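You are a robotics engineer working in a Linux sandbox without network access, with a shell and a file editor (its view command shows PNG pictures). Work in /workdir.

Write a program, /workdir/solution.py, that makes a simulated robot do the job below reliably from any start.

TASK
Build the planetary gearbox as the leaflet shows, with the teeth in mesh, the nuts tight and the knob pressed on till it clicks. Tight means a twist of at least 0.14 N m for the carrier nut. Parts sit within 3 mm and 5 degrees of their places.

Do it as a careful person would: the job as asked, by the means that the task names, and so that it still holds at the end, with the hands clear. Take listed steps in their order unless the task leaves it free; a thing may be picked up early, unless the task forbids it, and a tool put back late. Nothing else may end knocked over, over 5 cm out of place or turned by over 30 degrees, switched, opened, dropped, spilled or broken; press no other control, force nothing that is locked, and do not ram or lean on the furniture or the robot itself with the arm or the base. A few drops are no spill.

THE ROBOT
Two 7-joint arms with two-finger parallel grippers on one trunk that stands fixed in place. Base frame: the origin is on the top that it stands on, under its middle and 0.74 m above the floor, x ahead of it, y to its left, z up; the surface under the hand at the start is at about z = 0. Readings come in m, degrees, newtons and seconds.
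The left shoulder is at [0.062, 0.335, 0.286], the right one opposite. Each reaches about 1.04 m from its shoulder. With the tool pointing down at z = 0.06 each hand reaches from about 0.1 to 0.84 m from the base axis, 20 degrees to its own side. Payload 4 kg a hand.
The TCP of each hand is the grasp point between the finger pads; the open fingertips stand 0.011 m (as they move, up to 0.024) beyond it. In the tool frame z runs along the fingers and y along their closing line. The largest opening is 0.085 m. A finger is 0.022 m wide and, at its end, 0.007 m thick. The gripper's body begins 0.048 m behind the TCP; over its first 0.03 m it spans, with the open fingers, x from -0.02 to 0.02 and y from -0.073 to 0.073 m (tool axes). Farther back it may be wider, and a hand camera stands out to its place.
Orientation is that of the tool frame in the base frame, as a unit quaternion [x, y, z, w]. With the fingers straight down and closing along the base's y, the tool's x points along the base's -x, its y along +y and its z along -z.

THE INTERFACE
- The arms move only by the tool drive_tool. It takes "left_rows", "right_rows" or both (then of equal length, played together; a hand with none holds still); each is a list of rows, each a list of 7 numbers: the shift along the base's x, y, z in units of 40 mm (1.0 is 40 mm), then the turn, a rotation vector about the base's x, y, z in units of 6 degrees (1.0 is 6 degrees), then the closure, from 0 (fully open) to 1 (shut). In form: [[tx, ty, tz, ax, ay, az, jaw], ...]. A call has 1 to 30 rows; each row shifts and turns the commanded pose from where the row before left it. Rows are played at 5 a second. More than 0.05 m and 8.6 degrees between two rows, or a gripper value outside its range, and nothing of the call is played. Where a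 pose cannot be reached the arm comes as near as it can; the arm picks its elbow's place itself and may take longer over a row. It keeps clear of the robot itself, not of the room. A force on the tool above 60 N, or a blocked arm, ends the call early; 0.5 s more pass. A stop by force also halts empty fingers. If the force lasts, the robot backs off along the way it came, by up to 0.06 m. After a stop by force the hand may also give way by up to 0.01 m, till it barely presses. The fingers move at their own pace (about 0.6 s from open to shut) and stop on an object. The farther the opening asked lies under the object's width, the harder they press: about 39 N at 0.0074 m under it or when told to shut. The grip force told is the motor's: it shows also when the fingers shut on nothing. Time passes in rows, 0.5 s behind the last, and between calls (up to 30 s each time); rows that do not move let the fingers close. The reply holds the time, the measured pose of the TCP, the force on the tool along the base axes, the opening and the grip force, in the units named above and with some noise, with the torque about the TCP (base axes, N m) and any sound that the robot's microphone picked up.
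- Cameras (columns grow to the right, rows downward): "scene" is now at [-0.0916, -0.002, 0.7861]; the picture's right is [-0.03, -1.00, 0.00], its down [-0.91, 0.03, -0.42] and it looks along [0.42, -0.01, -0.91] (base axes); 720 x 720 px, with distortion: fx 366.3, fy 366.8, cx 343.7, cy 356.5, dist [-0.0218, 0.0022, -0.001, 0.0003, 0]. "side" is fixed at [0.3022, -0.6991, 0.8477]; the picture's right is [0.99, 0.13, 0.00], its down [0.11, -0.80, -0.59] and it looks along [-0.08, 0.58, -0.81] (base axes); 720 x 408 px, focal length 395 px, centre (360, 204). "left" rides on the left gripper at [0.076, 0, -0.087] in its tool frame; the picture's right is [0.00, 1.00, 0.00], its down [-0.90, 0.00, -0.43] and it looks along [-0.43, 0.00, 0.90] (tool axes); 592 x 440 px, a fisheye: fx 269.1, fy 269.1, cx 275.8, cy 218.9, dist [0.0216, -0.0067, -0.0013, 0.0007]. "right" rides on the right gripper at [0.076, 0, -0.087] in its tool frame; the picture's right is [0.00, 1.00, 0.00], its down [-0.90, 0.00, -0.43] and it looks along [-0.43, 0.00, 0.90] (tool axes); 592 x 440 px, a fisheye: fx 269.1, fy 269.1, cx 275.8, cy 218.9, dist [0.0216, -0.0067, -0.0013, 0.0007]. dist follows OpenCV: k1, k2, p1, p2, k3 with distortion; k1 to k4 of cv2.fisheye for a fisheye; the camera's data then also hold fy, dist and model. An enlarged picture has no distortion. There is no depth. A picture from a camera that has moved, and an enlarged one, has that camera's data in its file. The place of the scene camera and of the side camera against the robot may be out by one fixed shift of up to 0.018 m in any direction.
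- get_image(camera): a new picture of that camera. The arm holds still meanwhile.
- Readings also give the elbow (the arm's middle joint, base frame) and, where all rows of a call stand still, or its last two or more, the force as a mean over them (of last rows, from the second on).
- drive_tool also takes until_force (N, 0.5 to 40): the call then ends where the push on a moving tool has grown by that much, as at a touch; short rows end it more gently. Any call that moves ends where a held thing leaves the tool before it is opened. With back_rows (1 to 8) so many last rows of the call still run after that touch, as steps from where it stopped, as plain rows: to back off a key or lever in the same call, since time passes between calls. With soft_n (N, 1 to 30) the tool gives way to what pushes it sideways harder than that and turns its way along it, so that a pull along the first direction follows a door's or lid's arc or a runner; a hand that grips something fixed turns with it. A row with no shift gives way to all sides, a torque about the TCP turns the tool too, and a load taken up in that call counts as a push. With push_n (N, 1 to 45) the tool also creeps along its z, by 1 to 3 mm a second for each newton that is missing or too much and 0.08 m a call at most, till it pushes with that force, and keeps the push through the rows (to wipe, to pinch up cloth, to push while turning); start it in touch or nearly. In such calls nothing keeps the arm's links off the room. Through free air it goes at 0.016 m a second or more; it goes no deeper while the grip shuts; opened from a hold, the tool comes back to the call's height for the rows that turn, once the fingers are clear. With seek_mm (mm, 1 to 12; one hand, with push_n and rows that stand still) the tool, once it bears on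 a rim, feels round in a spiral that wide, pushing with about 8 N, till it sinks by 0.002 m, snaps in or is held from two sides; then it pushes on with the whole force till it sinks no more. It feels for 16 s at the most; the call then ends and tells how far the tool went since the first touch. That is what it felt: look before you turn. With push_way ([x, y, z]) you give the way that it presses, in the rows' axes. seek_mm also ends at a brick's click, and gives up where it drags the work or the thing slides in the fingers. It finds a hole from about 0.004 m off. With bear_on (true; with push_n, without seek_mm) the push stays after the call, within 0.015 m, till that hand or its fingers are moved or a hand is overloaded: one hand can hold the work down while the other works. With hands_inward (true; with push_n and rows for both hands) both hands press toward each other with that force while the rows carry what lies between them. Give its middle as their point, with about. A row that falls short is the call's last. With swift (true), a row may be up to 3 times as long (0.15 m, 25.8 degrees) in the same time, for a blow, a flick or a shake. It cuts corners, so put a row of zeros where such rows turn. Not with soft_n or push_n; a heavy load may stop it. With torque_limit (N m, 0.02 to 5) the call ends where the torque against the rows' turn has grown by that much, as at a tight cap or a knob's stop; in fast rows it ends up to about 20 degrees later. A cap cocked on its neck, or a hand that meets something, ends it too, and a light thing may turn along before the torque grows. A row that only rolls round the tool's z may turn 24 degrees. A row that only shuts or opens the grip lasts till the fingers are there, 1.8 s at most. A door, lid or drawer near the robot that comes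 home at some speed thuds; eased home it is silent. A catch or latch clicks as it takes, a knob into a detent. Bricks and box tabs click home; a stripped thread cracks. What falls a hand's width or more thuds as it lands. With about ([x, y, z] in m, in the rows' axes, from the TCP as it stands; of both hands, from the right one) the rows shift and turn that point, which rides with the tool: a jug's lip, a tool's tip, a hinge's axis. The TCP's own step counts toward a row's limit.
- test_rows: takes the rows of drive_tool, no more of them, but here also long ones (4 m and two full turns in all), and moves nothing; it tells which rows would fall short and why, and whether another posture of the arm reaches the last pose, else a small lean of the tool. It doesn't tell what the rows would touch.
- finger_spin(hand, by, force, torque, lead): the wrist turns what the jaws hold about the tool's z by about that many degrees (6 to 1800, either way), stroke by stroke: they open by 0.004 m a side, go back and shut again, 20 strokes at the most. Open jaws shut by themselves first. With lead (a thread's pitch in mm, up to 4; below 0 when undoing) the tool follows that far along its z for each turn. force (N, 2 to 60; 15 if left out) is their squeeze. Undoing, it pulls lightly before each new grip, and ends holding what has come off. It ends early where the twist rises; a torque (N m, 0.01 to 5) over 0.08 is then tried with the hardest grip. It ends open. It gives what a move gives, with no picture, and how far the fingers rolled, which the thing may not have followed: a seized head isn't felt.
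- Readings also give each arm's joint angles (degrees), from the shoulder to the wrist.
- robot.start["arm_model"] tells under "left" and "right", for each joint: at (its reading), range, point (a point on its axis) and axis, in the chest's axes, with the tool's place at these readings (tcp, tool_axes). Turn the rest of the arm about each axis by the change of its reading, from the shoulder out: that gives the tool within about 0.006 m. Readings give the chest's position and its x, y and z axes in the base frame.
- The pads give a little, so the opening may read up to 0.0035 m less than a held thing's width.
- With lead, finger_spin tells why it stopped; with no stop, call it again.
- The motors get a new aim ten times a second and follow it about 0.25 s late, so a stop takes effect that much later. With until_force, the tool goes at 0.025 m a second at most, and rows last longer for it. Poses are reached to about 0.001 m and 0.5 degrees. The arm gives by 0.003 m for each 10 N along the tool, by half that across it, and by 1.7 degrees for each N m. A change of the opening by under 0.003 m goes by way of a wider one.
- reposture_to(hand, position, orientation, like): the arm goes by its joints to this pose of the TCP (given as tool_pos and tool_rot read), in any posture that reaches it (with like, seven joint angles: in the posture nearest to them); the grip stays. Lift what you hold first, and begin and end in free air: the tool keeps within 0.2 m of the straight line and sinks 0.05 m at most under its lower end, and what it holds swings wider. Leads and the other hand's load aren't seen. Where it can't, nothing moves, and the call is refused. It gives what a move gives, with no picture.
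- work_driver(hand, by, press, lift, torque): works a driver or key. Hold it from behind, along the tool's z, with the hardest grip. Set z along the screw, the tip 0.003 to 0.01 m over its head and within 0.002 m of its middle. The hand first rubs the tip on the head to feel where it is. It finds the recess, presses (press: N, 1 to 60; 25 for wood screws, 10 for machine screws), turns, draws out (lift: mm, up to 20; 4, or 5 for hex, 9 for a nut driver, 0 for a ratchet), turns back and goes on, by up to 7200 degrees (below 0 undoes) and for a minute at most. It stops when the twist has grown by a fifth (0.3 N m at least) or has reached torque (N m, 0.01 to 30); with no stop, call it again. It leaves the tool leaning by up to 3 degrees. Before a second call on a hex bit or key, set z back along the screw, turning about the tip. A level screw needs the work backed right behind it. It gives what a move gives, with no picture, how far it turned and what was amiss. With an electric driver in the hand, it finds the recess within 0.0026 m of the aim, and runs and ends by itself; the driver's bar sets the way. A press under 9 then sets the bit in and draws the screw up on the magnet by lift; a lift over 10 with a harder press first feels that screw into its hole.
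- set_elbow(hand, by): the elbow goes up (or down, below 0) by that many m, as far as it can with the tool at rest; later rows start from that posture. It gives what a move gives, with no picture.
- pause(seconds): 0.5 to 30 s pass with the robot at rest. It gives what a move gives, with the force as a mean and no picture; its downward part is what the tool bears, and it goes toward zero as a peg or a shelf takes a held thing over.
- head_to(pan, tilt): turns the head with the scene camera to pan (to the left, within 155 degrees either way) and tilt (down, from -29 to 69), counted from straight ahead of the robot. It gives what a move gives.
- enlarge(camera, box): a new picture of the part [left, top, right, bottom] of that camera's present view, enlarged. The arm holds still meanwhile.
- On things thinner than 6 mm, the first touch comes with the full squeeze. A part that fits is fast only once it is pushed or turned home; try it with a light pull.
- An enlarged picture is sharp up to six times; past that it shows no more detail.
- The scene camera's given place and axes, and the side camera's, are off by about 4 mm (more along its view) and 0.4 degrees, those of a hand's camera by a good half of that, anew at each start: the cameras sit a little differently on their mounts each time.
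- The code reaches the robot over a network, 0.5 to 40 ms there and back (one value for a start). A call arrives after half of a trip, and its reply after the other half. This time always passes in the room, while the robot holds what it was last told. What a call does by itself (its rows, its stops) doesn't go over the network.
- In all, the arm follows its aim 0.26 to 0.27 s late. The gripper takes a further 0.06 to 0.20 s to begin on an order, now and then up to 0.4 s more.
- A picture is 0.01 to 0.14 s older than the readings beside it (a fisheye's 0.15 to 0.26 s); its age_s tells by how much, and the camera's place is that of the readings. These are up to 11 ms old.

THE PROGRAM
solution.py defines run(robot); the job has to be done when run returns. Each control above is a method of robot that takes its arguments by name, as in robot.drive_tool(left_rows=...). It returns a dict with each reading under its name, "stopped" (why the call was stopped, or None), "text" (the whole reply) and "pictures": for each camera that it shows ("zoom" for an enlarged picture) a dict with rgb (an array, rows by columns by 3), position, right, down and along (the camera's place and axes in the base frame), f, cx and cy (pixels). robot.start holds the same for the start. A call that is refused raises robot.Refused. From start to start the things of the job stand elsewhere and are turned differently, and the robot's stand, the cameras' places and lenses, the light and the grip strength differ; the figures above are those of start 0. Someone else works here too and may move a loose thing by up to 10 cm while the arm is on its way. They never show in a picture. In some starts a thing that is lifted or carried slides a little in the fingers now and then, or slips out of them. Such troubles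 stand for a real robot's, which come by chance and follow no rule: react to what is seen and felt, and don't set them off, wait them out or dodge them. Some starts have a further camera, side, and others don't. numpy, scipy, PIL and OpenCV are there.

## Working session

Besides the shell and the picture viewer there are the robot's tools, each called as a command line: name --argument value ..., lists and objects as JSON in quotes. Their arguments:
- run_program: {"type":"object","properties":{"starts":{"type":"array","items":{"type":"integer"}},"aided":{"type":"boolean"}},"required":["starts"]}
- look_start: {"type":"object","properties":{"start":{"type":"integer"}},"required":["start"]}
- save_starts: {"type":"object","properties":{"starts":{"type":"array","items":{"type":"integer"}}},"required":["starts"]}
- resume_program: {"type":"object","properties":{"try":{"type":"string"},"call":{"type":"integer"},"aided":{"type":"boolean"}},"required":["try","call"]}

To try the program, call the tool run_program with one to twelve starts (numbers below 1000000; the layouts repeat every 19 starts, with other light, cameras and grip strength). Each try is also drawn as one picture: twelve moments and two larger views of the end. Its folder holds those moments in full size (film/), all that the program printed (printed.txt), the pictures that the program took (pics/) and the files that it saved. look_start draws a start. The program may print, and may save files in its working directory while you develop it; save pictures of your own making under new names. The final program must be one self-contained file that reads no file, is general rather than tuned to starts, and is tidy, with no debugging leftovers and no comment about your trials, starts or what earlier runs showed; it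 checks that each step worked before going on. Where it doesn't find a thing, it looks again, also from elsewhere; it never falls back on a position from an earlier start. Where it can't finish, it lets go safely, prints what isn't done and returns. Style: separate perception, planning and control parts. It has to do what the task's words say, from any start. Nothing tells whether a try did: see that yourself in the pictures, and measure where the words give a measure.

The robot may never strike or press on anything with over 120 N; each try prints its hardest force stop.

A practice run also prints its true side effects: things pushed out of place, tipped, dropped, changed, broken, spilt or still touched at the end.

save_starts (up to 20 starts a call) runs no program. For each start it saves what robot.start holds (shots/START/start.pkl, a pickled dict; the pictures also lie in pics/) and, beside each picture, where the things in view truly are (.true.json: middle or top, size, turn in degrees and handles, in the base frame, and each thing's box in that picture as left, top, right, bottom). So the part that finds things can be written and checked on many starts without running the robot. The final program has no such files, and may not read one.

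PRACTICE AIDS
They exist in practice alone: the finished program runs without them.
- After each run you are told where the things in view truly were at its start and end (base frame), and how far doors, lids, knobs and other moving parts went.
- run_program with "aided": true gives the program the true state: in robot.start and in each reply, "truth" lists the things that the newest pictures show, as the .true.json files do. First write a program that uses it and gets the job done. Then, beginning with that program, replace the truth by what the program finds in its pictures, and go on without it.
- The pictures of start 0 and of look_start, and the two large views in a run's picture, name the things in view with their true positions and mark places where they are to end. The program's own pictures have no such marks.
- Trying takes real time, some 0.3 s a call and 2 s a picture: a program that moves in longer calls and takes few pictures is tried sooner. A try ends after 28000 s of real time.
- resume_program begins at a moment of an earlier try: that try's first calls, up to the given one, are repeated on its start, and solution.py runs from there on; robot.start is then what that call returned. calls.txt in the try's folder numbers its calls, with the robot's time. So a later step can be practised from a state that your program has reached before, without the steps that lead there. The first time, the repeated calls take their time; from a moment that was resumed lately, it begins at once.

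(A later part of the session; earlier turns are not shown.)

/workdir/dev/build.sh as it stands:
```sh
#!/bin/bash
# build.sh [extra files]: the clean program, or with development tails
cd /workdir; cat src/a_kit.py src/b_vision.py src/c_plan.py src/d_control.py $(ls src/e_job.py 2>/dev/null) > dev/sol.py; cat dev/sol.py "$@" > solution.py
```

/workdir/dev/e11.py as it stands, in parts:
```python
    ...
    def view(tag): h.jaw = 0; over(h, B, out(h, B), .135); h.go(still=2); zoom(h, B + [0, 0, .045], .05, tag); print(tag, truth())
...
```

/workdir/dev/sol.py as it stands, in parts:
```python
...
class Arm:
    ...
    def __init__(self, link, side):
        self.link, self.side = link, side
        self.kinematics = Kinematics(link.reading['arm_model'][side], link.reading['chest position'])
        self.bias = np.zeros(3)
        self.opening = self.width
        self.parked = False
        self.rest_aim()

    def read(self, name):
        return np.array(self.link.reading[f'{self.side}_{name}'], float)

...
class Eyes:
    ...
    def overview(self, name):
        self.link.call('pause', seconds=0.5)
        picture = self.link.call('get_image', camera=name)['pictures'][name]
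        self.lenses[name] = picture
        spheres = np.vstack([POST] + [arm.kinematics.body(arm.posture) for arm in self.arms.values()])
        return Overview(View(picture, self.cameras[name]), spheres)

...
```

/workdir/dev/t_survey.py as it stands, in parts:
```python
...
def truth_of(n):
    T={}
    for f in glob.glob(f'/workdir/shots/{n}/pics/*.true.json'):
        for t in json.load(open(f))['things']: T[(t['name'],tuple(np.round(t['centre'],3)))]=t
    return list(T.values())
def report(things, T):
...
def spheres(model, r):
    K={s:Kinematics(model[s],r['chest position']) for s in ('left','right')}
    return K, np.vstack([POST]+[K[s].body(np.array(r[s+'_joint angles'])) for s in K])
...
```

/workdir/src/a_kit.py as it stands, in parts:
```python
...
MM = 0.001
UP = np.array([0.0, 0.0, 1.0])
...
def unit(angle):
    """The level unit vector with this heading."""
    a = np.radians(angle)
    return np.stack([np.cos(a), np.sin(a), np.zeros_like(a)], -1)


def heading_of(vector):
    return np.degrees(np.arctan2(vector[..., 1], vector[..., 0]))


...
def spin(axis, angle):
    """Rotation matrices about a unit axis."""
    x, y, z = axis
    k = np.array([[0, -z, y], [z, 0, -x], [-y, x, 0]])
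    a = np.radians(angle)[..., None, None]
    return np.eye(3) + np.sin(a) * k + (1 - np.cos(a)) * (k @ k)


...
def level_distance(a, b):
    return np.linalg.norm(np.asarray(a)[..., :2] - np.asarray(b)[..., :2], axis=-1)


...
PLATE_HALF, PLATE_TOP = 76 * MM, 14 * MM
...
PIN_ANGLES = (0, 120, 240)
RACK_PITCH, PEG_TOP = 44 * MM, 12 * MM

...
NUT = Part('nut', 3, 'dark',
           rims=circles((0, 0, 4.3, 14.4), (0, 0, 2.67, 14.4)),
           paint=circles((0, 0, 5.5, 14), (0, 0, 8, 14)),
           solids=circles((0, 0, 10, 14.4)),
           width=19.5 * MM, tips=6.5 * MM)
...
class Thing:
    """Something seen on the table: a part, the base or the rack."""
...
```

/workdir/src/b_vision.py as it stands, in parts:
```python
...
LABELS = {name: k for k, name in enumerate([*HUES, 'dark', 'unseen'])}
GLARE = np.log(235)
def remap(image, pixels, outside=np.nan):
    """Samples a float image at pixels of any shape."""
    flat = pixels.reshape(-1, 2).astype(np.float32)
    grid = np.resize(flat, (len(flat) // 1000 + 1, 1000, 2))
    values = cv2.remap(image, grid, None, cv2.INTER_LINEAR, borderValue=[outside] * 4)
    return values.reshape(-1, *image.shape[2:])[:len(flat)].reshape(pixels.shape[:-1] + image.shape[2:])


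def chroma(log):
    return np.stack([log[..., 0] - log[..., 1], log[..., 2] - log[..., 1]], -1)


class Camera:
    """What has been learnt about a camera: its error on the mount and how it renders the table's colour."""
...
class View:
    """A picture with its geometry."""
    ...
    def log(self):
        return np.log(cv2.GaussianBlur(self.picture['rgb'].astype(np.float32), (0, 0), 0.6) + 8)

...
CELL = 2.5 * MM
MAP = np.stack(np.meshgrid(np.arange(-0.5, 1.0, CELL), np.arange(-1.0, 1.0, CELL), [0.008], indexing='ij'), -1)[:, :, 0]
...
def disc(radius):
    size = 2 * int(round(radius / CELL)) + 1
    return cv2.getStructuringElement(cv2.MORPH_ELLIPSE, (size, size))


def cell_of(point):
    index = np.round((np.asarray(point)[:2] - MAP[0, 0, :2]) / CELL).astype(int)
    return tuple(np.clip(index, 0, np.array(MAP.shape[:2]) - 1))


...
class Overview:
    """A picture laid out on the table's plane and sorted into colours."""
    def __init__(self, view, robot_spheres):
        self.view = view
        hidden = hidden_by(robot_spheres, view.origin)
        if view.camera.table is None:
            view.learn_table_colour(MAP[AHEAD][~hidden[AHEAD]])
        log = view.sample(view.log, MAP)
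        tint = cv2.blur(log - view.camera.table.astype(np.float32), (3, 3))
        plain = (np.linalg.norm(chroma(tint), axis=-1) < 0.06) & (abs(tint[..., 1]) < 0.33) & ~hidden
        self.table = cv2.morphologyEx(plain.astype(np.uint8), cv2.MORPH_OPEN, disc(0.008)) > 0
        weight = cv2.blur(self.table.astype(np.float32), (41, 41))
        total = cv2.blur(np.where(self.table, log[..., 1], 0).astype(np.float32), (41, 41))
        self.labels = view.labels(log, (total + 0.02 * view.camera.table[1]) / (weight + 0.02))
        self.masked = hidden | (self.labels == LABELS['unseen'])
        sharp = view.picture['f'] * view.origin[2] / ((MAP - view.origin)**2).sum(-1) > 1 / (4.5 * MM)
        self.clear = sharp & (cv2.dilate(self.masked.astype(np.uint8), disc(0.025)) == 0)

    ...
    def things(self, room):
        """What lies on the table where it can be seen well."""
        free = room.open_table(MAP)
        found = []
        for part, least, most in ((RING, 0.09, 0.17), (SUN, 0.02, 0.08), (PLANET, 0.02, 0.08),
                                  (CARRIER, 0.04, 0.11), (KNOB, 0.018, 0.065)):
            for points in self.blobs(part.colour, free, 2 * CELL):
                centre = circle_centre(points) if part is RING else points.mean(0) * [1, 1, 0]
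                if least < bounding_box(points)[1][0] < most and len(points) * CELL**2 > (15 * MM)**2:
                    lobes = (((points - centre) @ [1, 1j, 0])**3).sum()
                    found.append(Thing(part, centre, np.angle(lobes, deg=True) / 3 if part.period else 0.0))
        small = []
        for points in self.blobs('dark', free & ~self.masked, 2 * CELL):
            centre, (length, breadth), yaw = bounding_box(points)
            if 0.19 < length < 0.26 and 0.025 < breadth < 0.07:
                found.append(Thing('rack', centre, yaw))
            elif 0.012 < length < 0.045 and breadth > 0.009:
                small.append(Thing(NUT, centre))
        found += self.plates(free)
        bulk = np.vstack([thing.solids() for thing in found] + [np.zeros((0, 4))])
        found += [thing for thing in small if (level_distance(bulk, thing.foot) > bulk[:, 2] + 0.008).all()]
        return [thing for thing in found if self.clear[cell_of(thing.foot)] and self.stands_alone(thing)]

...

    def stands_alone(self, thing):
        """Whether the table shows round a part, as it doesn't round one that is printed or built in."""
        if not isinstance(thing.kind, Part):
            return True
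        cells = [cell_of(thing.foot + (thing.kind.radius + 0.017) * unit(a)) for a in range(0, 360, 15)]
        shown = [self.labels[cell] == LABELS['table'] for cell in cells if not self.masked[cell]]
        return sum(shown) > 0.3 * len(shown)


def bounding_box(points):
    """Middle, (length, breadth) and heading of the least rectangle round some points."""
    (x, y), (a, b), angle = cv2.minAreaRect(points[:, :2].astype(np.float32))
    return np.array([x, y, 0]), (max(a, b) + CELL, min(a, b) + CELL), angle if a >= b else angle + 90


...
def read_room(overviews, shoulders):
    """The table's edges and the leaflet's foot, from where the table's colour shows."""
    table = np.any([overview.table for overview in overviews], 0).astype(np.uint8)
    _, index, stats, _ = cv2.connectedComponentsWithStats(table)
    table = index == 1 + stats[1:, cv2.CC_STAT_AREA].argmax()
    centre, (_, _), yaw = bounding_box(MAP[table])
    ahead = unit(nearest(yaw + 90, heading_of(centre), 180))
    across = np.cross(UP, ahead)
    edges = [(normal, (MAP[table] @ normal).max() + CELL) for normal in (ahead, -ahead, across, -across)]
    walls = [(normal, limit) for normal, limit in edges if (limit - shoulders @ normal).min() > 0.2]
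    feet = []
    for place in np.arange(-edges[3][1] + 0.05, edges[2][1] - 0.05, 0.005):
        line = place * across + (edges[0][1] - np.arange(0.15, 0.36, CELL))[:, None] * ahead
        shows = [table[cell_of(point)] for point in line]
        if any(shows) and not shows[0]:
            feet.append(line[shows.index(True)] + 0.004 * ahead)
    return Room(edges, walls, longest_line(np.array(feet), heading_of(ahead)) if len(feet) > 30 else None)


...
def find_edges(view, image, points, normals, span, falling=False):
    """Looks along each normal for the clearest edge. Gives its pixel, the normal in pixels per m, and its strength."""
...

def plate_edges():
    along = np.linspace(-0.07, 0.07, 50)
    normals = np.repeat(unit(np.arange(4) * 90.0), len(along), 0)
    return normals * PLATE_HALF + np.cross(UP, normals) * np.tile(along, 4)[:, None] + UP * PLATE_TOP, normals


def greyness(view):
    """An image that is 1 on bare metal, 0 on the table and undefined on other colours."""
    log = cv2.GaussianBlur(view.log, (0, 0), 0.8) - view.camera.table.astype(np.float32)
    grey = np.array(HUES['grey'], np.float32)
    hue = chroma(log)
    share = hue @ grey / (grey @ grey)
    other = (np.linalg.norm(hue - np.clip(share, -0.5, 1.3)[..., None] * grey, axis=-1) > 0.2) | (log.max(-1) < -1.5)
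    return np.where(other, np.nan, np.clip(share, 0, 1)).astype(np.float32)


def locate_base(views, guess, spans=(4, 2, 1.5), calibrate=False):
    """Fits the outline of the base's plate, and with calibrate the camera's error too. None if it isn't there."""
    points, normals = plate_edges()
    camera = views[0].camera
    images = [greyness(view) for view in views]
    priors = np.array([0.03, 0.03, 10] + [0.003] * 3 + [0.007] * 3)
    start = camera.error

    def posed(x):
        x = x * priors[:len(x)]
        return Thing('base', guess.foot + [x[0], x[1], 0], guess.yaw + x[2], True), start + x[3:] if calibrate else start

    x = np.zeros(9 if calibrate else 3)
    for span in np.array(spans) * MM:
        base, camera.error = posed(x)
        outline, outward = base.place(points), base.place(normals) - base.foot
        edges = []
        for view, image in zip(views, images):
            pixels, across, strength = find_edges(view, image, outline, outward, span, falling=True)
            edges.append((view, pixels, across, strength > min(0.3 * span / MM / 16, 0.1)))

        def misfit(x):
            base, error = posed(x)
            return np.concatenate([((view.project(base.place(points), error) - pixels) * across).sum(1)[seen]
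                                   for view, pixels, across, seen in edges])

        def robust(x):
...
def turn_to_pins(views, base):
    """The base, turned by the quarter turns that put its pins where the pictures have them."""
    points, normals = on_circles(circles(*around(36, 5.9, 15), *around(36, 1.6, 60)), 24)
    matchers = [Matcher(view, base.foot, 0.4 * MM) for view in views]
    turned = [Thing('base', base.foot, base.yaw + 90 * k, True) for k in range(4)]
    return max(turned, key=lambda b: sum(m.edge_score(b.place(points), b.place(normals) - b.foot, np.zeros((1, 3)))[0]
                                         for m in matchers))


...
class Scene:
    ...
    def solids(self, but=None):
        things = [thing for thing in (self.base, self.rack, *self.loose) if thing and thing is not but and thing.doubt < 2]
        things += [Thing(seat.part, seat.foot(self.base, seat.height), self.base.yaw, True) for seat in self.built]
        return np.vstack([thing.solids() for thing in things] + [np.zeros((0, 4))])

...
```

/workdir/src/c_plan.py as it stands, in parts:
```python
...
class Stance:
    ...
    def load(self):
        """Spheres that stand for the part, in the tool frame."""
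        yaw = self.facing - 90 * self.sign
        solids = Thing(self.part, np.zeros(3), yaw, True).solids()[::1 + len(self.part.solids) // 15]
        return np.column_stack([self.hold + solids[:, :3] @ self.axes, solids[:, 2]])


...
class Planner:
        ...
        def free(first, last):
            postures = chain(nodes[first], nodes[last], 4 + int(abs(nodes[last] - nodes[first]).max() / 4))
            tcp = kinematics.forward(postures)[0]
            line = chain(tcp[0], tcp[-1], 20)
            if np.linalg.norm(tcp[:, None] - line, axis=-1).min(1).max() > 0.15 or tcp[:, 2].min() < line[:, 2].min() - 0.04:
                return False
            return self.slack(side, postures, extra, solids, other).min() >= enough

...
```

View /workdir/pics/s.png

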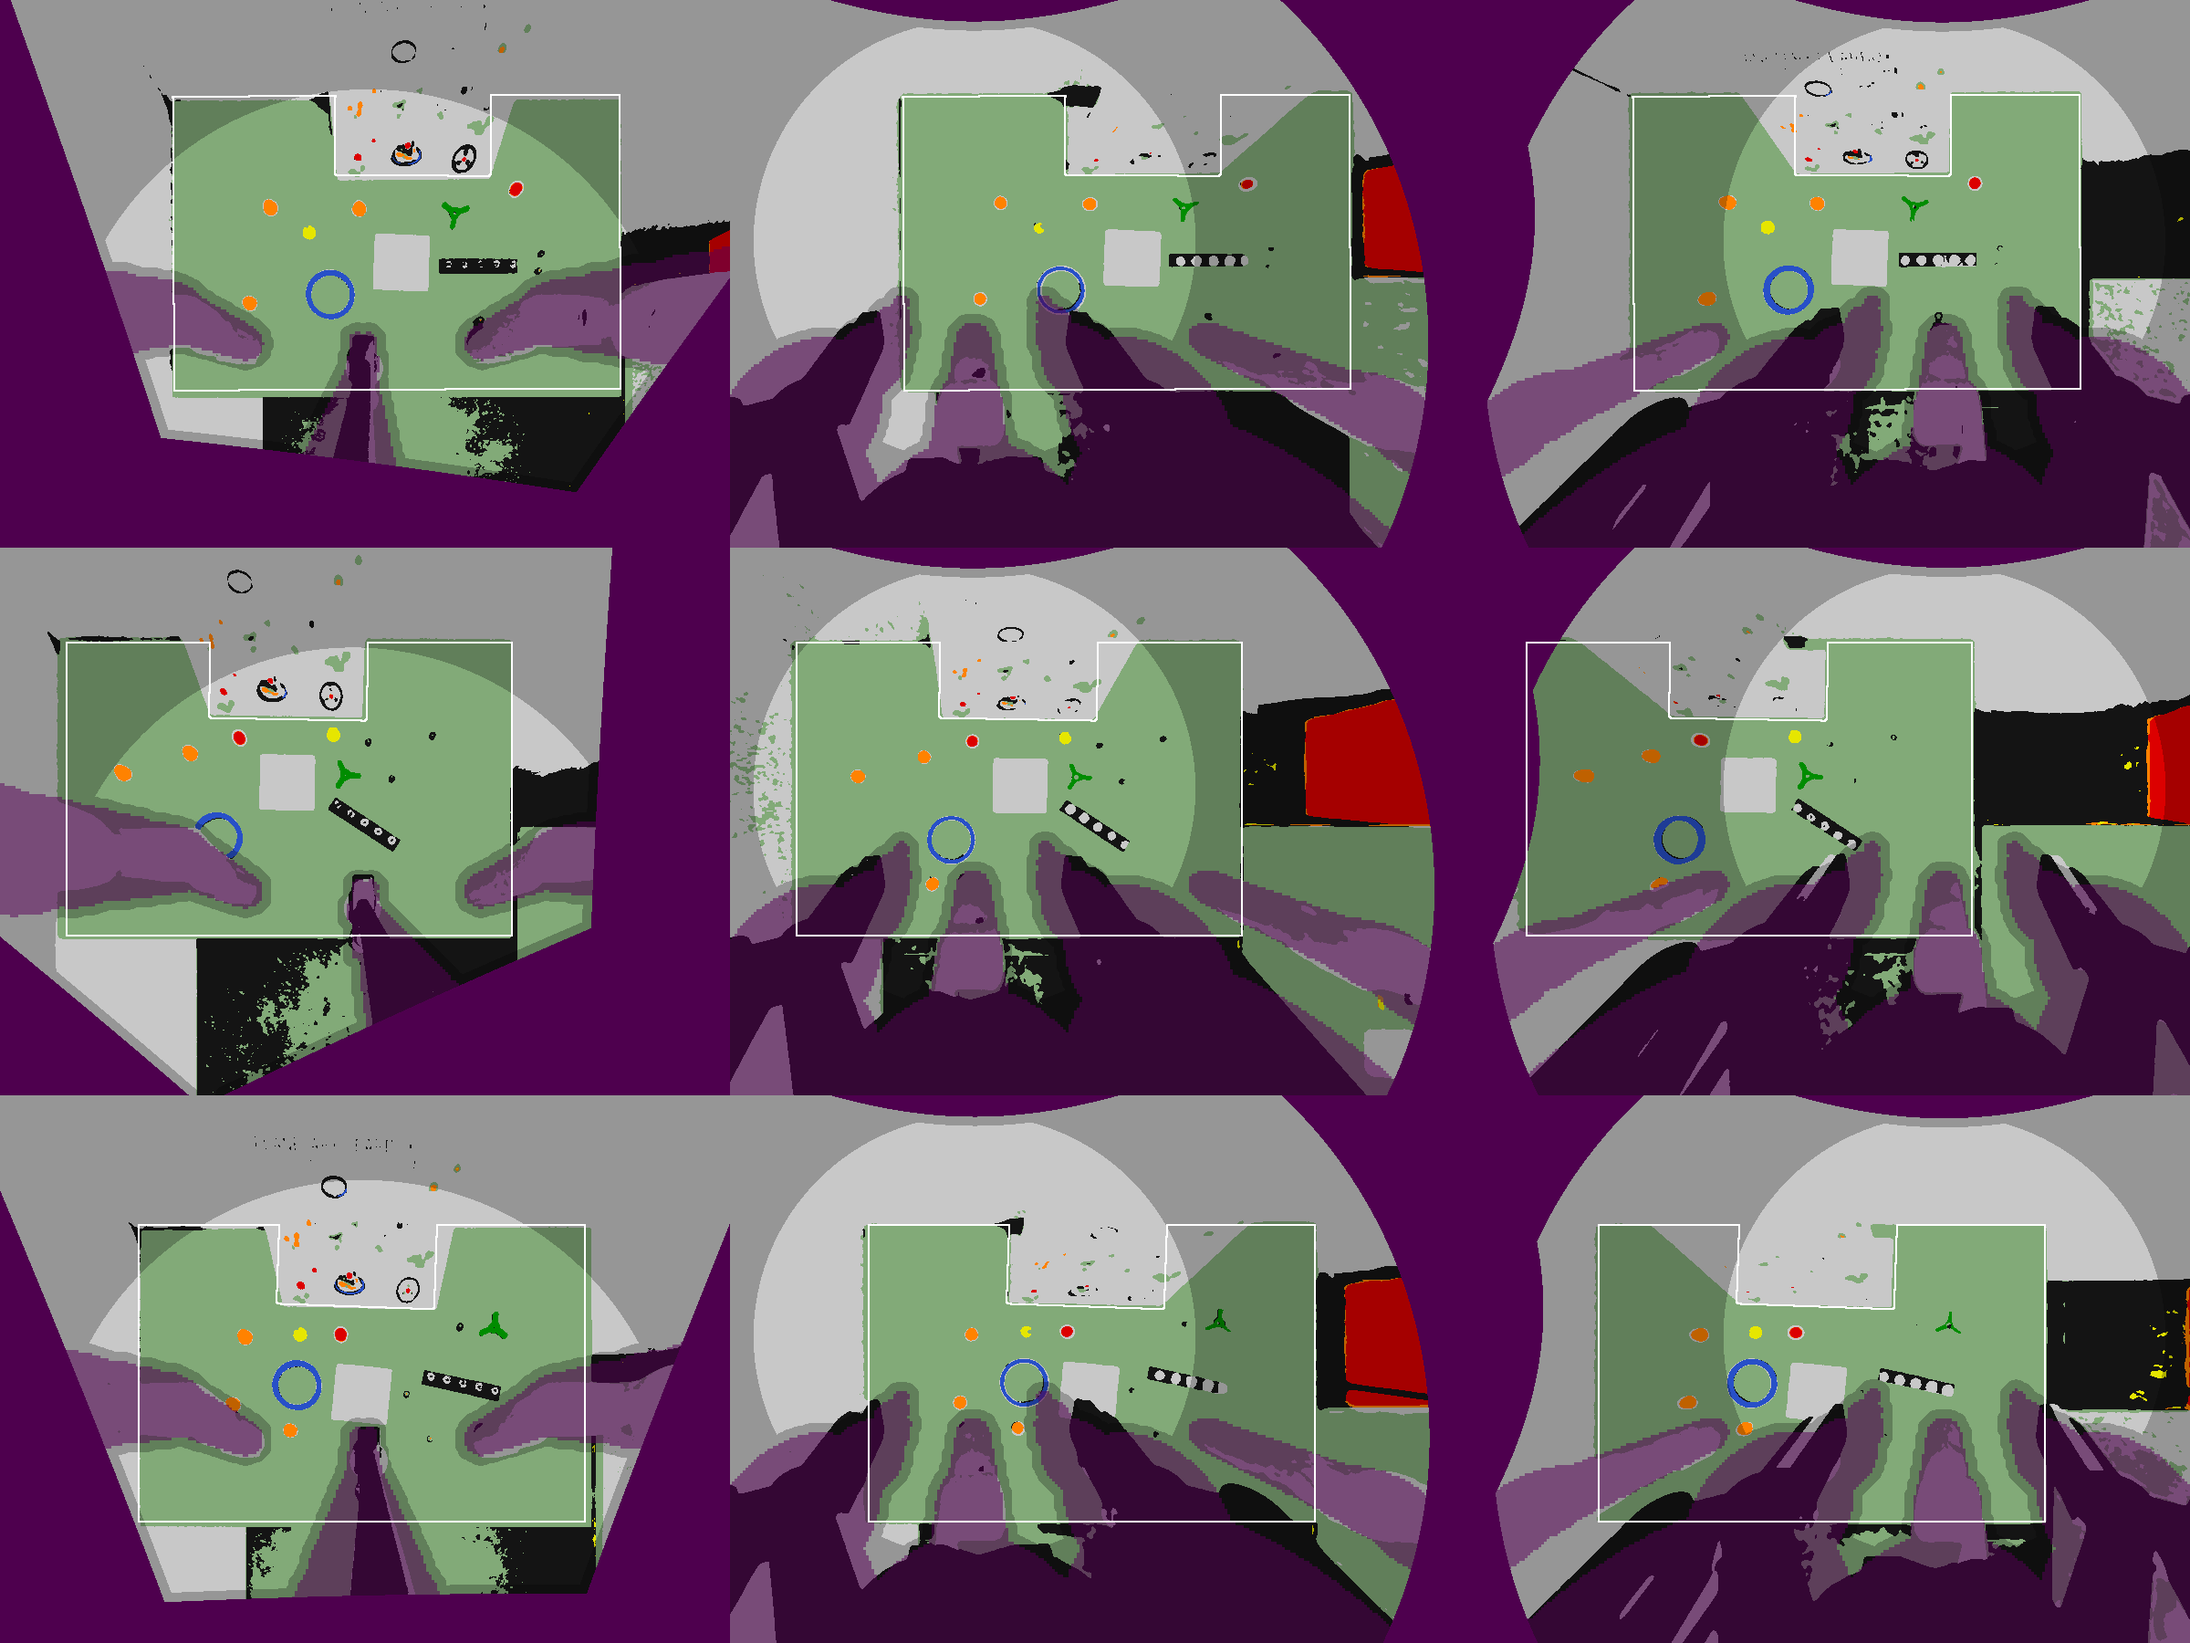

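```bash
cd /workdir; python3 - <<'E'
p='/workdir/src/b_vision.py'; s=open(p).read()
a=s.index("        small = []\n"); b=s.index("    def stands_alone")
s=s[:a]+'''        found += self.oblongs('base', (PLATE_HALF, PLATE_HALF), 'grey', free) + self.oblongs('rack', RACK_HALF, 'dark', free)
        bulk = np.vstack([thing.solids() for thing in found] + [np.zeros((0, 4))])
        found += [Thing(NUT, spot) for spot in self.specks(free) if (level_distance(bulk, spot) > bulk[:, 2] + 0.008).all()]
        return [thing for thing in found if self.clear[cell_of(thing.foot)] and self.stands_alone(thing)]

    def specks(self, free):
        """Places where something of a nut's size differs from the table round it."""
        inner, outer = disc(0.0075).astype(np.float32), disc(0.027) - np.pad(disc(0.017), 4).astype(np.float32)
        contrast = np.where(self.masked, 0, np.minimum(self.contrast, 0.8)).astype(np.float32)
        scores = cv2.filter2D(contrast, -1, inner / inner.sum()) - cv2.filter2D(contrast, -1, outer / outer.sum())
        dull = np.isin(self.labels, [LABELS[name] for name in ('table', 'grey', 'dark')]).astype(np.float32)
        peaks = (scores == cv2.dilate(scores, disc(0.015))) & (scores > 0.36) & (cv2.blur(dull, (9, 9)) > 0.7)
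        return MAP[peaks & (cv2.erode(free.astype(np.uint8), disc(0.015)) > 0)] * [1, 1, 0]

    def oblongs(self, kind, half, colour, free):
        """The thing with this outline, if the picture has its colour inside of it and the table outside."""
        shown = free & ~self.masked
        table = self.labels == LABELS['table']
        image = cv2.blur((((self.labels == LABELS[colour]) * 1.0 - table) * shown).astype(np.float32), (3, 3))
        points, normals = outline(*half, 12)
        probes = np.vstack([points - 0.005 * normals, points + 0.005 * normals])
        weights = np.repeat([1, -1], len(points)) / len(points)

        def best_of(centres, yaws):
            scores = np.array([remap(image, (centres[:, None] + probes @ spin(UP, yaw).T - MAP[0, 0])[..., 1::-1] / CELL, 0) @ weights
                               for yaw in yaws])
            turn, place = np.unravel_index(scores.argmax(), scores.shape)
            return scores.max(), centres[place], yaws[turn]

        centres = MAP[::2, ::2][cv2.blur((shown & ~table).astype(np.float32), (9, 9))[::2, ::2] > 0.8] * [1, 1, 0]
        if not len(centres):
            return []
        _, centre, yaw = best_of(centres, np.arange(0, 90 if half[0] == half[1] else 180, 4.0))
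        nearby = np.stack(np.meshgrid(*[np.arange(-5, 6) * MM] * 2, [0]), -1).reshape(-1, 3)
        score, centre, yaw = best_of(centre + nearby, yaw + np.arange(-4, 4.1, 0.5))
        return [Thing(kind, centre, yaw)] if score > 1.15 else []

'''+s[b:]
s=s.replace('''        total = cv2.blur(np.where(self.table, log[..., 1], 0).astype(np.float32), (41, 41))
        self.labels = view.labels(log, (total + 0.02 * view.camera.table[1]) / (weight + 0.02))
''','''        total = cv2.blur(np.where(self.table[..., None], log, 0).astype(np.float32), (41, 41))
        bare = (total + 0.02 * view.camera.table) / (weight[..., None] + 0.02)
        self.labels = view.labels(log, bare[..., 1])
        self.contrast = abs(log - bare).max(-1) + 2 * np.linalg.norm(chroma(log - bare), axis=-1)
''')
s=s.replace("> 1 / (4.5 * MM)","> 1 / (5 * MM)")
s=s.replace('''def bounding_box(points):''','''def outline(half_length, half_breadth, count):
    """Points on the sides of a rectangle, so many on each, and the outward normals there."""
    normals = np.repeat(unit(np.arange(4) * 90.0), count, 0)
    points = normals + np.cross(UP, normals) * np.tile(np.linspace(-0.92, 0.92, count), 4)[:, None]
    return points * [half_length, half_breadth, 0], normals


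def bounding_box(points):''')
a=s.index("def plate_edges"); b=s.index("def greyness")
s=s[:a]+s[b:]
s=s.replace("    points, normals = plate_edges()\n","    points, normals = outline(PLATE_HALF, PLATE_HALF, 50)\n    points += PLATE_TOP * UP\n")
s=s.replace("""        outline, outward = base.place(points), base.place(normals) - base.foot""","""        border, outward = base.place(points), base.place(normals) - base.foot""").replace("find_edges(view, image, outline, outward","find_edges(view, image, border, outward")
s=s.replace("""    walls = [(normal, limit) for normal, limit in edges if (limit - shoulders @ normal).min() > 0.2]
""","""    walls = []
    for normal, limit in edges:
        beyond = (abs(MAP @ normal - limit - 0.03) < 0.01) & (level_distance(MAP, centre) < 0.7)
        labels = np.concatenate([overview.labels[beyond & ~overview.masked] for overview in overviews])
        if (limit - shoulders @ normal).min() > 0.2 and np.sum(labels == LABELS['dark']) <= 0.35 * len(labels):
            walls.append((normal, limit))
""").replace("centre, (_, _), yaw = bounding_box(MAP[table])","centre, _, yaw = bounding_box(MAP[table])")
s=s.replace("""    return np.where(other, np.nan, np.clip(share, 0, 1)).astype(np.float32)""","""    return np.select([view.log.min(-1) > GLARE, other], [1, np.nan], np.clip(share, 0, 1)).astype(np.float32)""")
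open(p,'w').write(s)
p='/workdir/src/a_kit.py'; s=open(p).read()
s=s.replace("RACK_PITCH, PEG_TOP = 44 * MM, 12 * MM","RACK_HALF, RACK_PITCH, PEG_TOP = (110 * MM, 20 * MM), 44 * MM, 12 * MM")
open(p,'w').write(s)
E
dev/build.sh; python3 dev/t_survey.py
cat > dev/t_start.py <<'E'
from t_survey import *
for n in range(19):
    r=pickle.load(open(f'/workdir/shots/{n}/start.pkl','rb')); K,S=spheres(r['arm_model'],r); T=truth_of(n)
    O=[Overview(View(r['pictures'][c],Camera()),S) for c in ('scene','left','right')]
    room=read_room(O,np.array([k.foot for k in K.values()])); print(n,[(round(heading_of(a)),round(float(b),2)) for a,b in room.edges],[round(heading_of(a)) for a,b in room.walls],room.leaflet and (np.round(room.leaflet[0][:2],3),round(float(heading_of(room.leaflet[1])),1),round(float(room.leaflet[2]),3)))
    for o in O: print('  ',report(o.things(room),T))
E
cd dev; python3 t_start.py
```

```text
4 [(0, 0.742), (-180, 0.074), (90, 0.528), (-90, 0.707)] 1 (array([ 0.525, -0.133,  0.   ]), np.float64(-0.2), np.float64(0.207))
    ring 13 sun  15 plan 13 plan 13 plan 14 carr 22/-0 knob 14 base 12/0 rack 15/0 nut 11 nut 11
    ring 1 sun  4 plan 1 plan 1 plan 1 carr 13/-0 base 1/0 rack 2/0
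    ring 5 sun  5 plan 8 plan 7 plan 8 carr 14/-0 knob 6 base 5/0 rack 4/0 FALSE-nut[0.15 0.01] FALSE-nut[ 0.15 -0.03] FALSE-nut[ 0.15 -0.62] nut 5 nut 3
4.216561794281006
5 [(0, 0.745), (-180, 0.07), (90, 0.822), (-90, 0.41)] 2 (array([0.536, 0.21 , 0.   ]), np.float64(-1.0), np.float64(0.21))
    ring 13 sun  11 plan 16 plan 15 carr 4/-0 knob 13 base 13/0 rack 9/-0 nut 10 nut 11 nut 10
    ring 2 sun  3 plan 1 plan 1 plan 0 carr 8/-0 knob 1 base 1/0 rack 2/0 nut 6 nut 2 nut 4
    sun  4 carr 6/0 base 7/0 rack 6/0 FALSE-nut[ 0.15 -0.01] nut 5 nut 4 nut 5
3.610630989074707
9 [(0, 0.65), (-180, 0.175), (90, 0.625), (-90, 0.61)] 2 (array([0.427, 0.025, 0.   ]), np.float64(-2.0), np.float64(0.21))
    ring 12 sun  12 plan 11 plan 11 carr 20/-0 knob 13 base 12/0 rack 14/-0 nut 15 nut 14 nut 13
    ring 3 sun  3 plan 3 plan 2 plan 2 carr 4/1 knob 3 base 5/1 rack 5/0 nut 5 nut 5
    ring 3 sun  2 plan 5 plan 3 carr 10/0 knob 1 base 3/0 FALSE-nut[ 0.2  -0.27] FALSE-nut[ 0.21 -0.35] FALSE-nut[ 0.21 -0.23] FALSE-nut[ 0.22 -0.15] FALSE-nut[ 0.25 -0.16] nut 3
3.8942368030548096Traceback (most recent call last):
  File "/workdir/dev/t_start.py", line 5, in <module>
    room=read_room(O,np.array([k.foot for k in K.values()])); print(n,[(round(heading_of(a)),round(float(b),2)) for a,b in room.edges],[round(heading_of(a)) for a,b in room.walls],room.leaflet and (np.round(room.leaflet[0][:2],3),round(float(heading_of(room.leaflet[1])),1),round(float(room.leaflet[2]),3)))
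  File "/workdir/dev/sol.py", line 467, in read_room
    table = index == 1 + stats[1:, cv2.CC_STAT_AREA].argmax()
                         ~~~~~~~~~~~~~~~~~~~~~~~~~~~~~~~~~~^^
ValueError: attempt to get argmax of an empty sequence
```

```bash
cd /workdir; python3 - <<'E'
p='/workdir/src/b_vision.py'; s=open(p).read()
s=s.replace("contrast = np.where(self.masked, 0, np.minimum(self.contrast, 0.8)).astype(np.float32)","contrast = np.fmin(self.contrast, 0.8).astype(np.float32)")
s=s.replace(".min() > 0.2 and np.sum(labels == LABELS['dark']) <= 0.35 * len(labels)",".min() > 0.13 and np.sum(labels == LABELS['dark']) <= 0.2 * len(labels)")
open(p,'w').write(s)
E
dev/build.sh; cd dev; python3 - <<'E'
from t_survey import *
r=pickle.load(open(f'/workdir/shots/0/start.pkl','rb')); K,S=spheres(r['arm_model'],r)
for c in ('scene','left','right'):
    v=View(r['pictures'][c],Camera()); o=Overview(v,S); print(c,np.exp(v.camera.table),o.table.sum(),o.masked.mean(), r['pictures'][c]['rgb'].dtype)
E
```

```text
scene [114.59663 120.4907   97.00406] 0 0.4676354166666667 uint8
left [130.6235  141.66606 117.95303] 0 0.7077770833333333 uint8
right [142.09695 151.7453  119.26123] 0 0.71839375 uint8
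```

```bash
cd /workdir; python3 - <<'E'
p='/workdir/src/b_vision.py'; s=open(p).read()
s=s.replace("tint = cv2.blur(log - view.camera.table.astype(np.float32), (3, 3))","tint = cv2.blur(np.nan_to_num(log) - view.camera.table.astype(np.float32), (3, 3))")
open(p,'w').write(s)
E
dev/build.sh; cd dev; python3 t_survey.py;  python3 t_start.py
```

```text
4 [(0, 0.74), (-180, 0.093), (90, 0.528), (-90, 0.71)] 2 (array([ 0.526, -0.13 ,  0.   ]), np.float64(-0.0), np.float64(0.21))
    ring 13 sun  15 plan 13 plan 13 plan 14 carr 22/-0 knob 14 base 12/0 rack 15/0 nut 13 nut 14
    ring 1 sun  4 plan 1 plan 1 plan 1 carr 13/-0 base 1/0 rack 2/0
    ring 5 sun  5 plan 8 plan 7 plan 8 carr 14/-0 knob 6 base 5/0 rack 4/0 FALSE-nut[0.15 0.01] FALSE-nut[ 0.15 -0.03] FALSE-nut[ 0.15 -0.62] nut 5 nut 3
3.96476674079895
5 [(0, 0.745), (-180, 0.072), (90, 0.838), (-90, 0.41)] 2 (array([0.536, 0.214, 0.   ]), np.float64(-1.8), np.float64(0.208))
    ring 13 sun  11 plan 16 plan 15 carr 4/-0 knob 13 base 13/0 rack 9/0 nut 10 nut 11 nut 10
    ring 2 sun  3 plan 1 plan 1 plan 0 carr 8/-0 knob 1 base 1/0 rack 2/0 FALSE-nut[0.15 0.04] FALSE-nut[0.15 0.63] nut 6 nut 2 nut 4
    sun  4 carr 6/0 base 7/0 rack 6/0 FALSE-nut[ 0.15 -0.01] nut 5 nut 4 nut 5
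4.1409687995910645
9 [(1, 0.644), (-179, 0.19), (91, 0.623), (-89, 0.629)] 2 (array([0.428, 0.022, 0.   ]), np.float64(-1.7), np.float64(0.205))
    ring 12 sun  12 plan 11 plan 11 carr 20/-0 knob 13 base 12/0 rack 14/-0 nut 15 nut 14 nut 13
    ring 3 sun  3 plan 3 plan 2 plan 2 carr 4/1 knob 3 base 5/1 rack 5/0 nut 5 nut 5
    ring 3 sun  2 plan 5 plan 3 carr 10/0 knob 1 base 3/0 FALSE-nut[ 0.2  -0.27] FALSE-nut[ 0.21 -0.35] FALSE-nut[ 0.21 -0.23] FALSE-nut[ 0.22 -0.15] FALSE-nut[ 0.25 -0.16] nut 3
4.6029438972473145
0 [(0, 0.69), (-180, 0.14), (90, 0.58), (-90, 0.66)] [0, 90] (array([ 0.482, -0.032]), -0.2, 0.215)
    ring 9 sun  6 plan 9 plan 7 carr 10/1 knob 6 base 5/1 rack 10/0 nut 8 nut 6 nut 7
    sun  4 plan 6 carr 15/0 knob 4 nut 4 nut 6 nut 5
    sun  1 carr 8/0 knob 2 FALSE-nut[ 0.34 -0.12] nut 5 nut 2 nut 3
1 [(0, 0.7), (180, 0.13), (90, 0.79), (-90, 0.45)] [0, 90] (array([0.48 , 0.136]), -1.2, 0.213)
    ring 12 sun  9 plan 14 plan 12 carr 15/-1 knob 8 base 10/-0 rack 6/-0 nut 9 nut 5 nut 6
    sun  5 plan 3 plan 3 carr 27/-1 FALSE-nut[0.34 0.1 ] FALSE-nut[0.35 0.24]
    sun  3 plan 10 plan 7 carr 11/0 base 4/-0 rack 2/0 nut 9 nut 4 FALSE-nut[0.63 0.47]
2 [(0, 0.69), (-180, 0.14), (90, 0.58), (-90, 0.66)] [0, 90] (array([ 0.467, -0.064]), -1.7, 0.208)
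    ring 10 sun  9 plan 10 plan 12 plan 12 carr 15/1 knob 4 base 7/1 rack 6/0 nut 8 nut 8
    sun  2 plan 1 plan 2 carr 15/0 nut 3
    carr 6/0 nut 5
3 [(0, 0.74), (180, 0.07), (90, 0.82), (-90, 0.42)] [0, 90] (array([0.535, 0.198]), -0.8, 0.202)
    ring 10 sun  12 plan 15 plan 16 carr 19/-0 knob 10 base 12/0 rack 11/0 nut 10 nut 11 nut 12
    sun  3 plan 2 plan 0 carr 16/1 base 1/1
    sun  5 plan 4 plan 7 carr 6/0 base 6/0 rack 4/0 nut 2 nut 2 nut 4 FALSE-nut[ 0.59 -0.23]
4 [(0, 0.73), (-180, 0.09), (90, 0.53), (-90, 0.71)] [0, 90] (array([ 0.524, -0.125]), -0.5, 0.215)
    ring 13 sun  15 plan 13 plan 12 plan 14 carr 22/-0 knob 13 base 12/-0 rack 15/0 nut 14
    ring 3 sun  2 plan 4 plan 4 plan 4 carr 14/0 knob 4 base 2/0 rack 6/1 nut 8 nut 8
    plan 7 carr 10/0 knob 3 base 5/1 rack 4/0 nut 4 nut 3
5 [(0, 0.75), (-180, 0.07), (90, 0.84), (-90, 0.41)] [0, 90] (array([0.538, 0.215]), -1.5, 0.21)
    ring 13 sun  11 plan 15 carr 3/-0 knob 13 base 13/0 rack 9/0 nut 10 nut 11 nut 10
    sun  4 plan 4 plan 3 carr 7/-0 knob 3 base 4/0 FALSE-nut[0.31 0.08] nut 8
    sun  2 plan 2 carr 11/-0 knob 1 base 1/0 rack 2/0 nut 2 nut 1 nut 3
6 [(-45, 0.54), (135, 0.29), (45, 0.92), (-135, 0.31)] [-45, 45] (array([0.502, 0.044]), -47.5, 0.213)
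    ring 9 sun  9 plan 9 plan 8 plan 8 carr 20/-0 knob 10 base 10/0 rack 10/0 nut 8 nut 10
    ring 1 sun  2 plan 2 plan 1 plan 1 FALSE-nut[0.38 0.16]
    ring 2 sun  3 plan 2 plan 2 plan 3 carr 9/-1 knob 3 base 4/0 nut 2 FALSE-nut[0.2  0.02]
7 [(0, 0.74), (-180, 0.08), (90, 0.84), (-90, 0.4)] [0, 90] (array([0.519, 0.226]), 1.9, 0.2)
    sun  16 plan 14 plan 17 carr 17/0 knob 12 base 15/0 rack 11/1 nut 12 nut 12 nut 11
    sun  1 plan 4 plan 3 carr 8/-0 FALSE-nut[0.35 0.13] FALSE-nut[0.36 0.28] nut 3
    ring 3 sun  1 plan 1 plan 1 carr 12/-0 knob 3 base 3/0 rack 2/0 nut 3 nut 2 nut 5
8 [(0, 0.74), (180, 0.09), (90, 0.64), (-90, 0.61)] [0, 90] (array([ 0.518, -0.02 ]), -1.0, 0.205)
    ring 15 plan 15 plan 15 plan 16 carr 10/1 knob 12 base 13/0 rack 15/0 nut 14 nut 13 nut 13
    ring 4 sun  8 plan 6 plan 5 plan 8 carr 9/0 knob 3 base 2/0 rack 1/-0 nut 2 nut 1 nut 4
    ring 6 plan 5 plan 4 carr 14/0 knob 2 base 3/0 rack 3/-0 nut 2
9 [(0, 0.64), (-180, 0.19), (90, 0.62), (-90, 0.62)] [0, 90] (array([0.425, 0.019]), -1.8, 0.205)
    ring 12 sun  12 plan 11 plan 11 carr 20/-0 knob 13 base 12/0 rack 14/-0 nut 15 nut 14 nut 13
    sun  2 plan 3 carr 10/-1 knob 2 FALSE-nut[ 0.23 -0.15] FALSE-nut[ 0.25 -0.15] FALSE-nut[0.26 0.08] nut 6
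    sun  4 carr 10/-0 knob 3 FALSE-nut[0.27 0.07] nut 1 FALSE-nut[0.5  0.35]
10 [(0, 0.75), (180, 0.08), (90, 0.73), (-90, 0.52)] [0, 90] (array([0.537, 0.2  ]), -1.5, 0.298)
    ring 3 sun  3 plan 1 plan 6 plan 6 carr 12/-0 knob 8 base 3/0 rack 3/1 nut 6 nut 6 nut 4
    ring 5 sun  4 plan 4 plan 3 carr 13/-0 base 5/0 FALSE-nut[0.31 0.01] FALSE-nut[0.33 0.01] nut 10 nut 10 nut 4
    sun  3 plan 4 plan 3 carr 7/-0 base 3/0 rack 4/1 nut 2 nut 2 nut 3 FALSE-nut[ 0.66 -0.37]
11 [(0, 0.75), (-180, 0.07), (90, 0.83), (-90, 0.41)] [0, 90] (array([0.532, 0.172]), 0.5, 0.21)
    sun  9 plan 12 plan 12 plan 13 carr 18/0 knob 11 base 12/0 rack 7/-0 nut 10 nut 10 nut 10
    plan 1 plan 0 plan 1 carr 10/0 knob 2 base 3/0 FALSE-nut[0.3  0.09] FALSE-nut[0.32 0.1 ]
    ring 7 sun  5 plan 4 plan 3 plan 4 carr 7/0 knob 1 base 2/0 rack 1/-0 nut 5 nut 1
12 [(0, 0.71), (180, 0.12), (90, 0.73), (-90, 0.51)] [0, 90] (array([0.502, 0.114]), -1.3, 0.208)
    ring 19 sun  20 plan 20 plan 22 plan 24 carr 14/-0 knob 18 base 18/-0 rack 14/-0 nut 16 nut 19 nut 20
    sun  2 plan 3 plan 3 knob 3 FALSE-nut[0.26 0.01] FALSE-nut[0.28 0.  ] FALSE-nut[0.3  0.05] FALSE-nut[0.3 0.2] nut 4 nut 3
    sun  1 plan 3 plan 5 knob 1 base 1/2 rack 3/1 nut 2 nut 3
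13 [(0, 0.69), (-180, 0.13), (90, 0.68), (-90, 0.57)] [0, 90] (array([0.473, 0.017]), -1.8, 0.21)
    ring 3 sun  1 plan 2 plan 5 carr 13/1 knob 8 base 4/0 rack 6/0 nut 8 nut 7 nut 8
    plan 2 carr 9/-0 nut 6 nut 5
    plan 1 carr 16/0 knob 2 FALSE-nut[ 0.26 -0.09] FALSE-nut[ 0.29 -0.09] nut 3 nut 3
14 [(0, 0.69), (-180, 0.13), (90, 0.57), (-90, 0.67)] [0, 90] (array([ 0.469, -0.032]), -1.5, 0.205)
    ring 8 sun  9 plan 9 plan 10 plan 12 carr 4/0 knob 12 base 10/0 rack 10/-0 nut 8 nut 9 nut 12
    sun  1 plan 2 plan 2 carr 7/0 knob 2 nut 3 nut 7
    plan 4 carr 9/0 knob 2 rack 2/0 FALSE-nut[ 0.3  -0.12] nut 1 nut 4
15 [(0, 0.75), (-180, 0.07), (90, 0.82), (-90, 0.43)] [0, 90] (array([0.51 , 0.207]), 0.5, 0.208)
    ring 14 sun  16 plan 16 carr 19/-1 knob 17 base 15/0 rack 14/0 nut 15 nut 16 nut 18
    sun  3 plan 2 plan 3 plan 2 knob 3 rack 7/0 FALSE-nut[0.37 0.29]
    ring 3 sun  3 plan 1 plan 2 plan 1 carr 8/-4 knob 2 base 1/0 rack 2/0 nut 3 nut 0 nut 1 FALSE-nut[ 0.62 -0.3 ]
16 [(0, 0.64), (180, 0.18), (90, 0.62), (-90, 0.63)] [0, 90] (array([ 0.412, -0.002]), -2.0, 0.208)
    ring 10 sun  11 plan 9 plan 10 plan 11 carr 15/0 knob 16 base 14/0 rack 15/0 nut 17 nut 15
    FALSE-nut[0.46 0.28]
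    carr 9/-0 rack 5/0 nut 2 nut 3
17 [(0, 0.74), (-180, 0.07), (90, 0.62), (-90, 0.61)] [0, 90] (array([0.536, 0.028]), -1.0, 0.207)
    ring 6 sun  5 plan 6 plan 6 plan 7 carr 5/-0 knob 6 base 6/0 rack 2/-0 nut 6 nut 3 nut 5
    sun  3 plan 3 plan 3 carr 10/0 FALSE-nut[ 0.34 -0.17] nut 6 nut 6 nut 5
    sun  3 plan 4 carr 6/-0 base 2/0 rack 2/-0 nut 2 nut 1
18 [(0, 0.69), (-180, 0.14), (90, 0.57), (-90, 0.68)] [0, 90] (array([ 0.472, -0.05 ]), 0.8, 0.205)
    ring 8 sun  7 plan 7 plan 8 plan 10 carr 21/0 knob 16 base 11/0 rack 13/0 nut 13 nut 14 nut 15
    ring 2 sun  4 plan 3 plan 2 carr 9/-0 knob 3 base 4/0 FALSE-nut[ 0.26 -0.36] nut 4 nut 5
    carr 12/-0 knob 3 nut 2 nut 3
```

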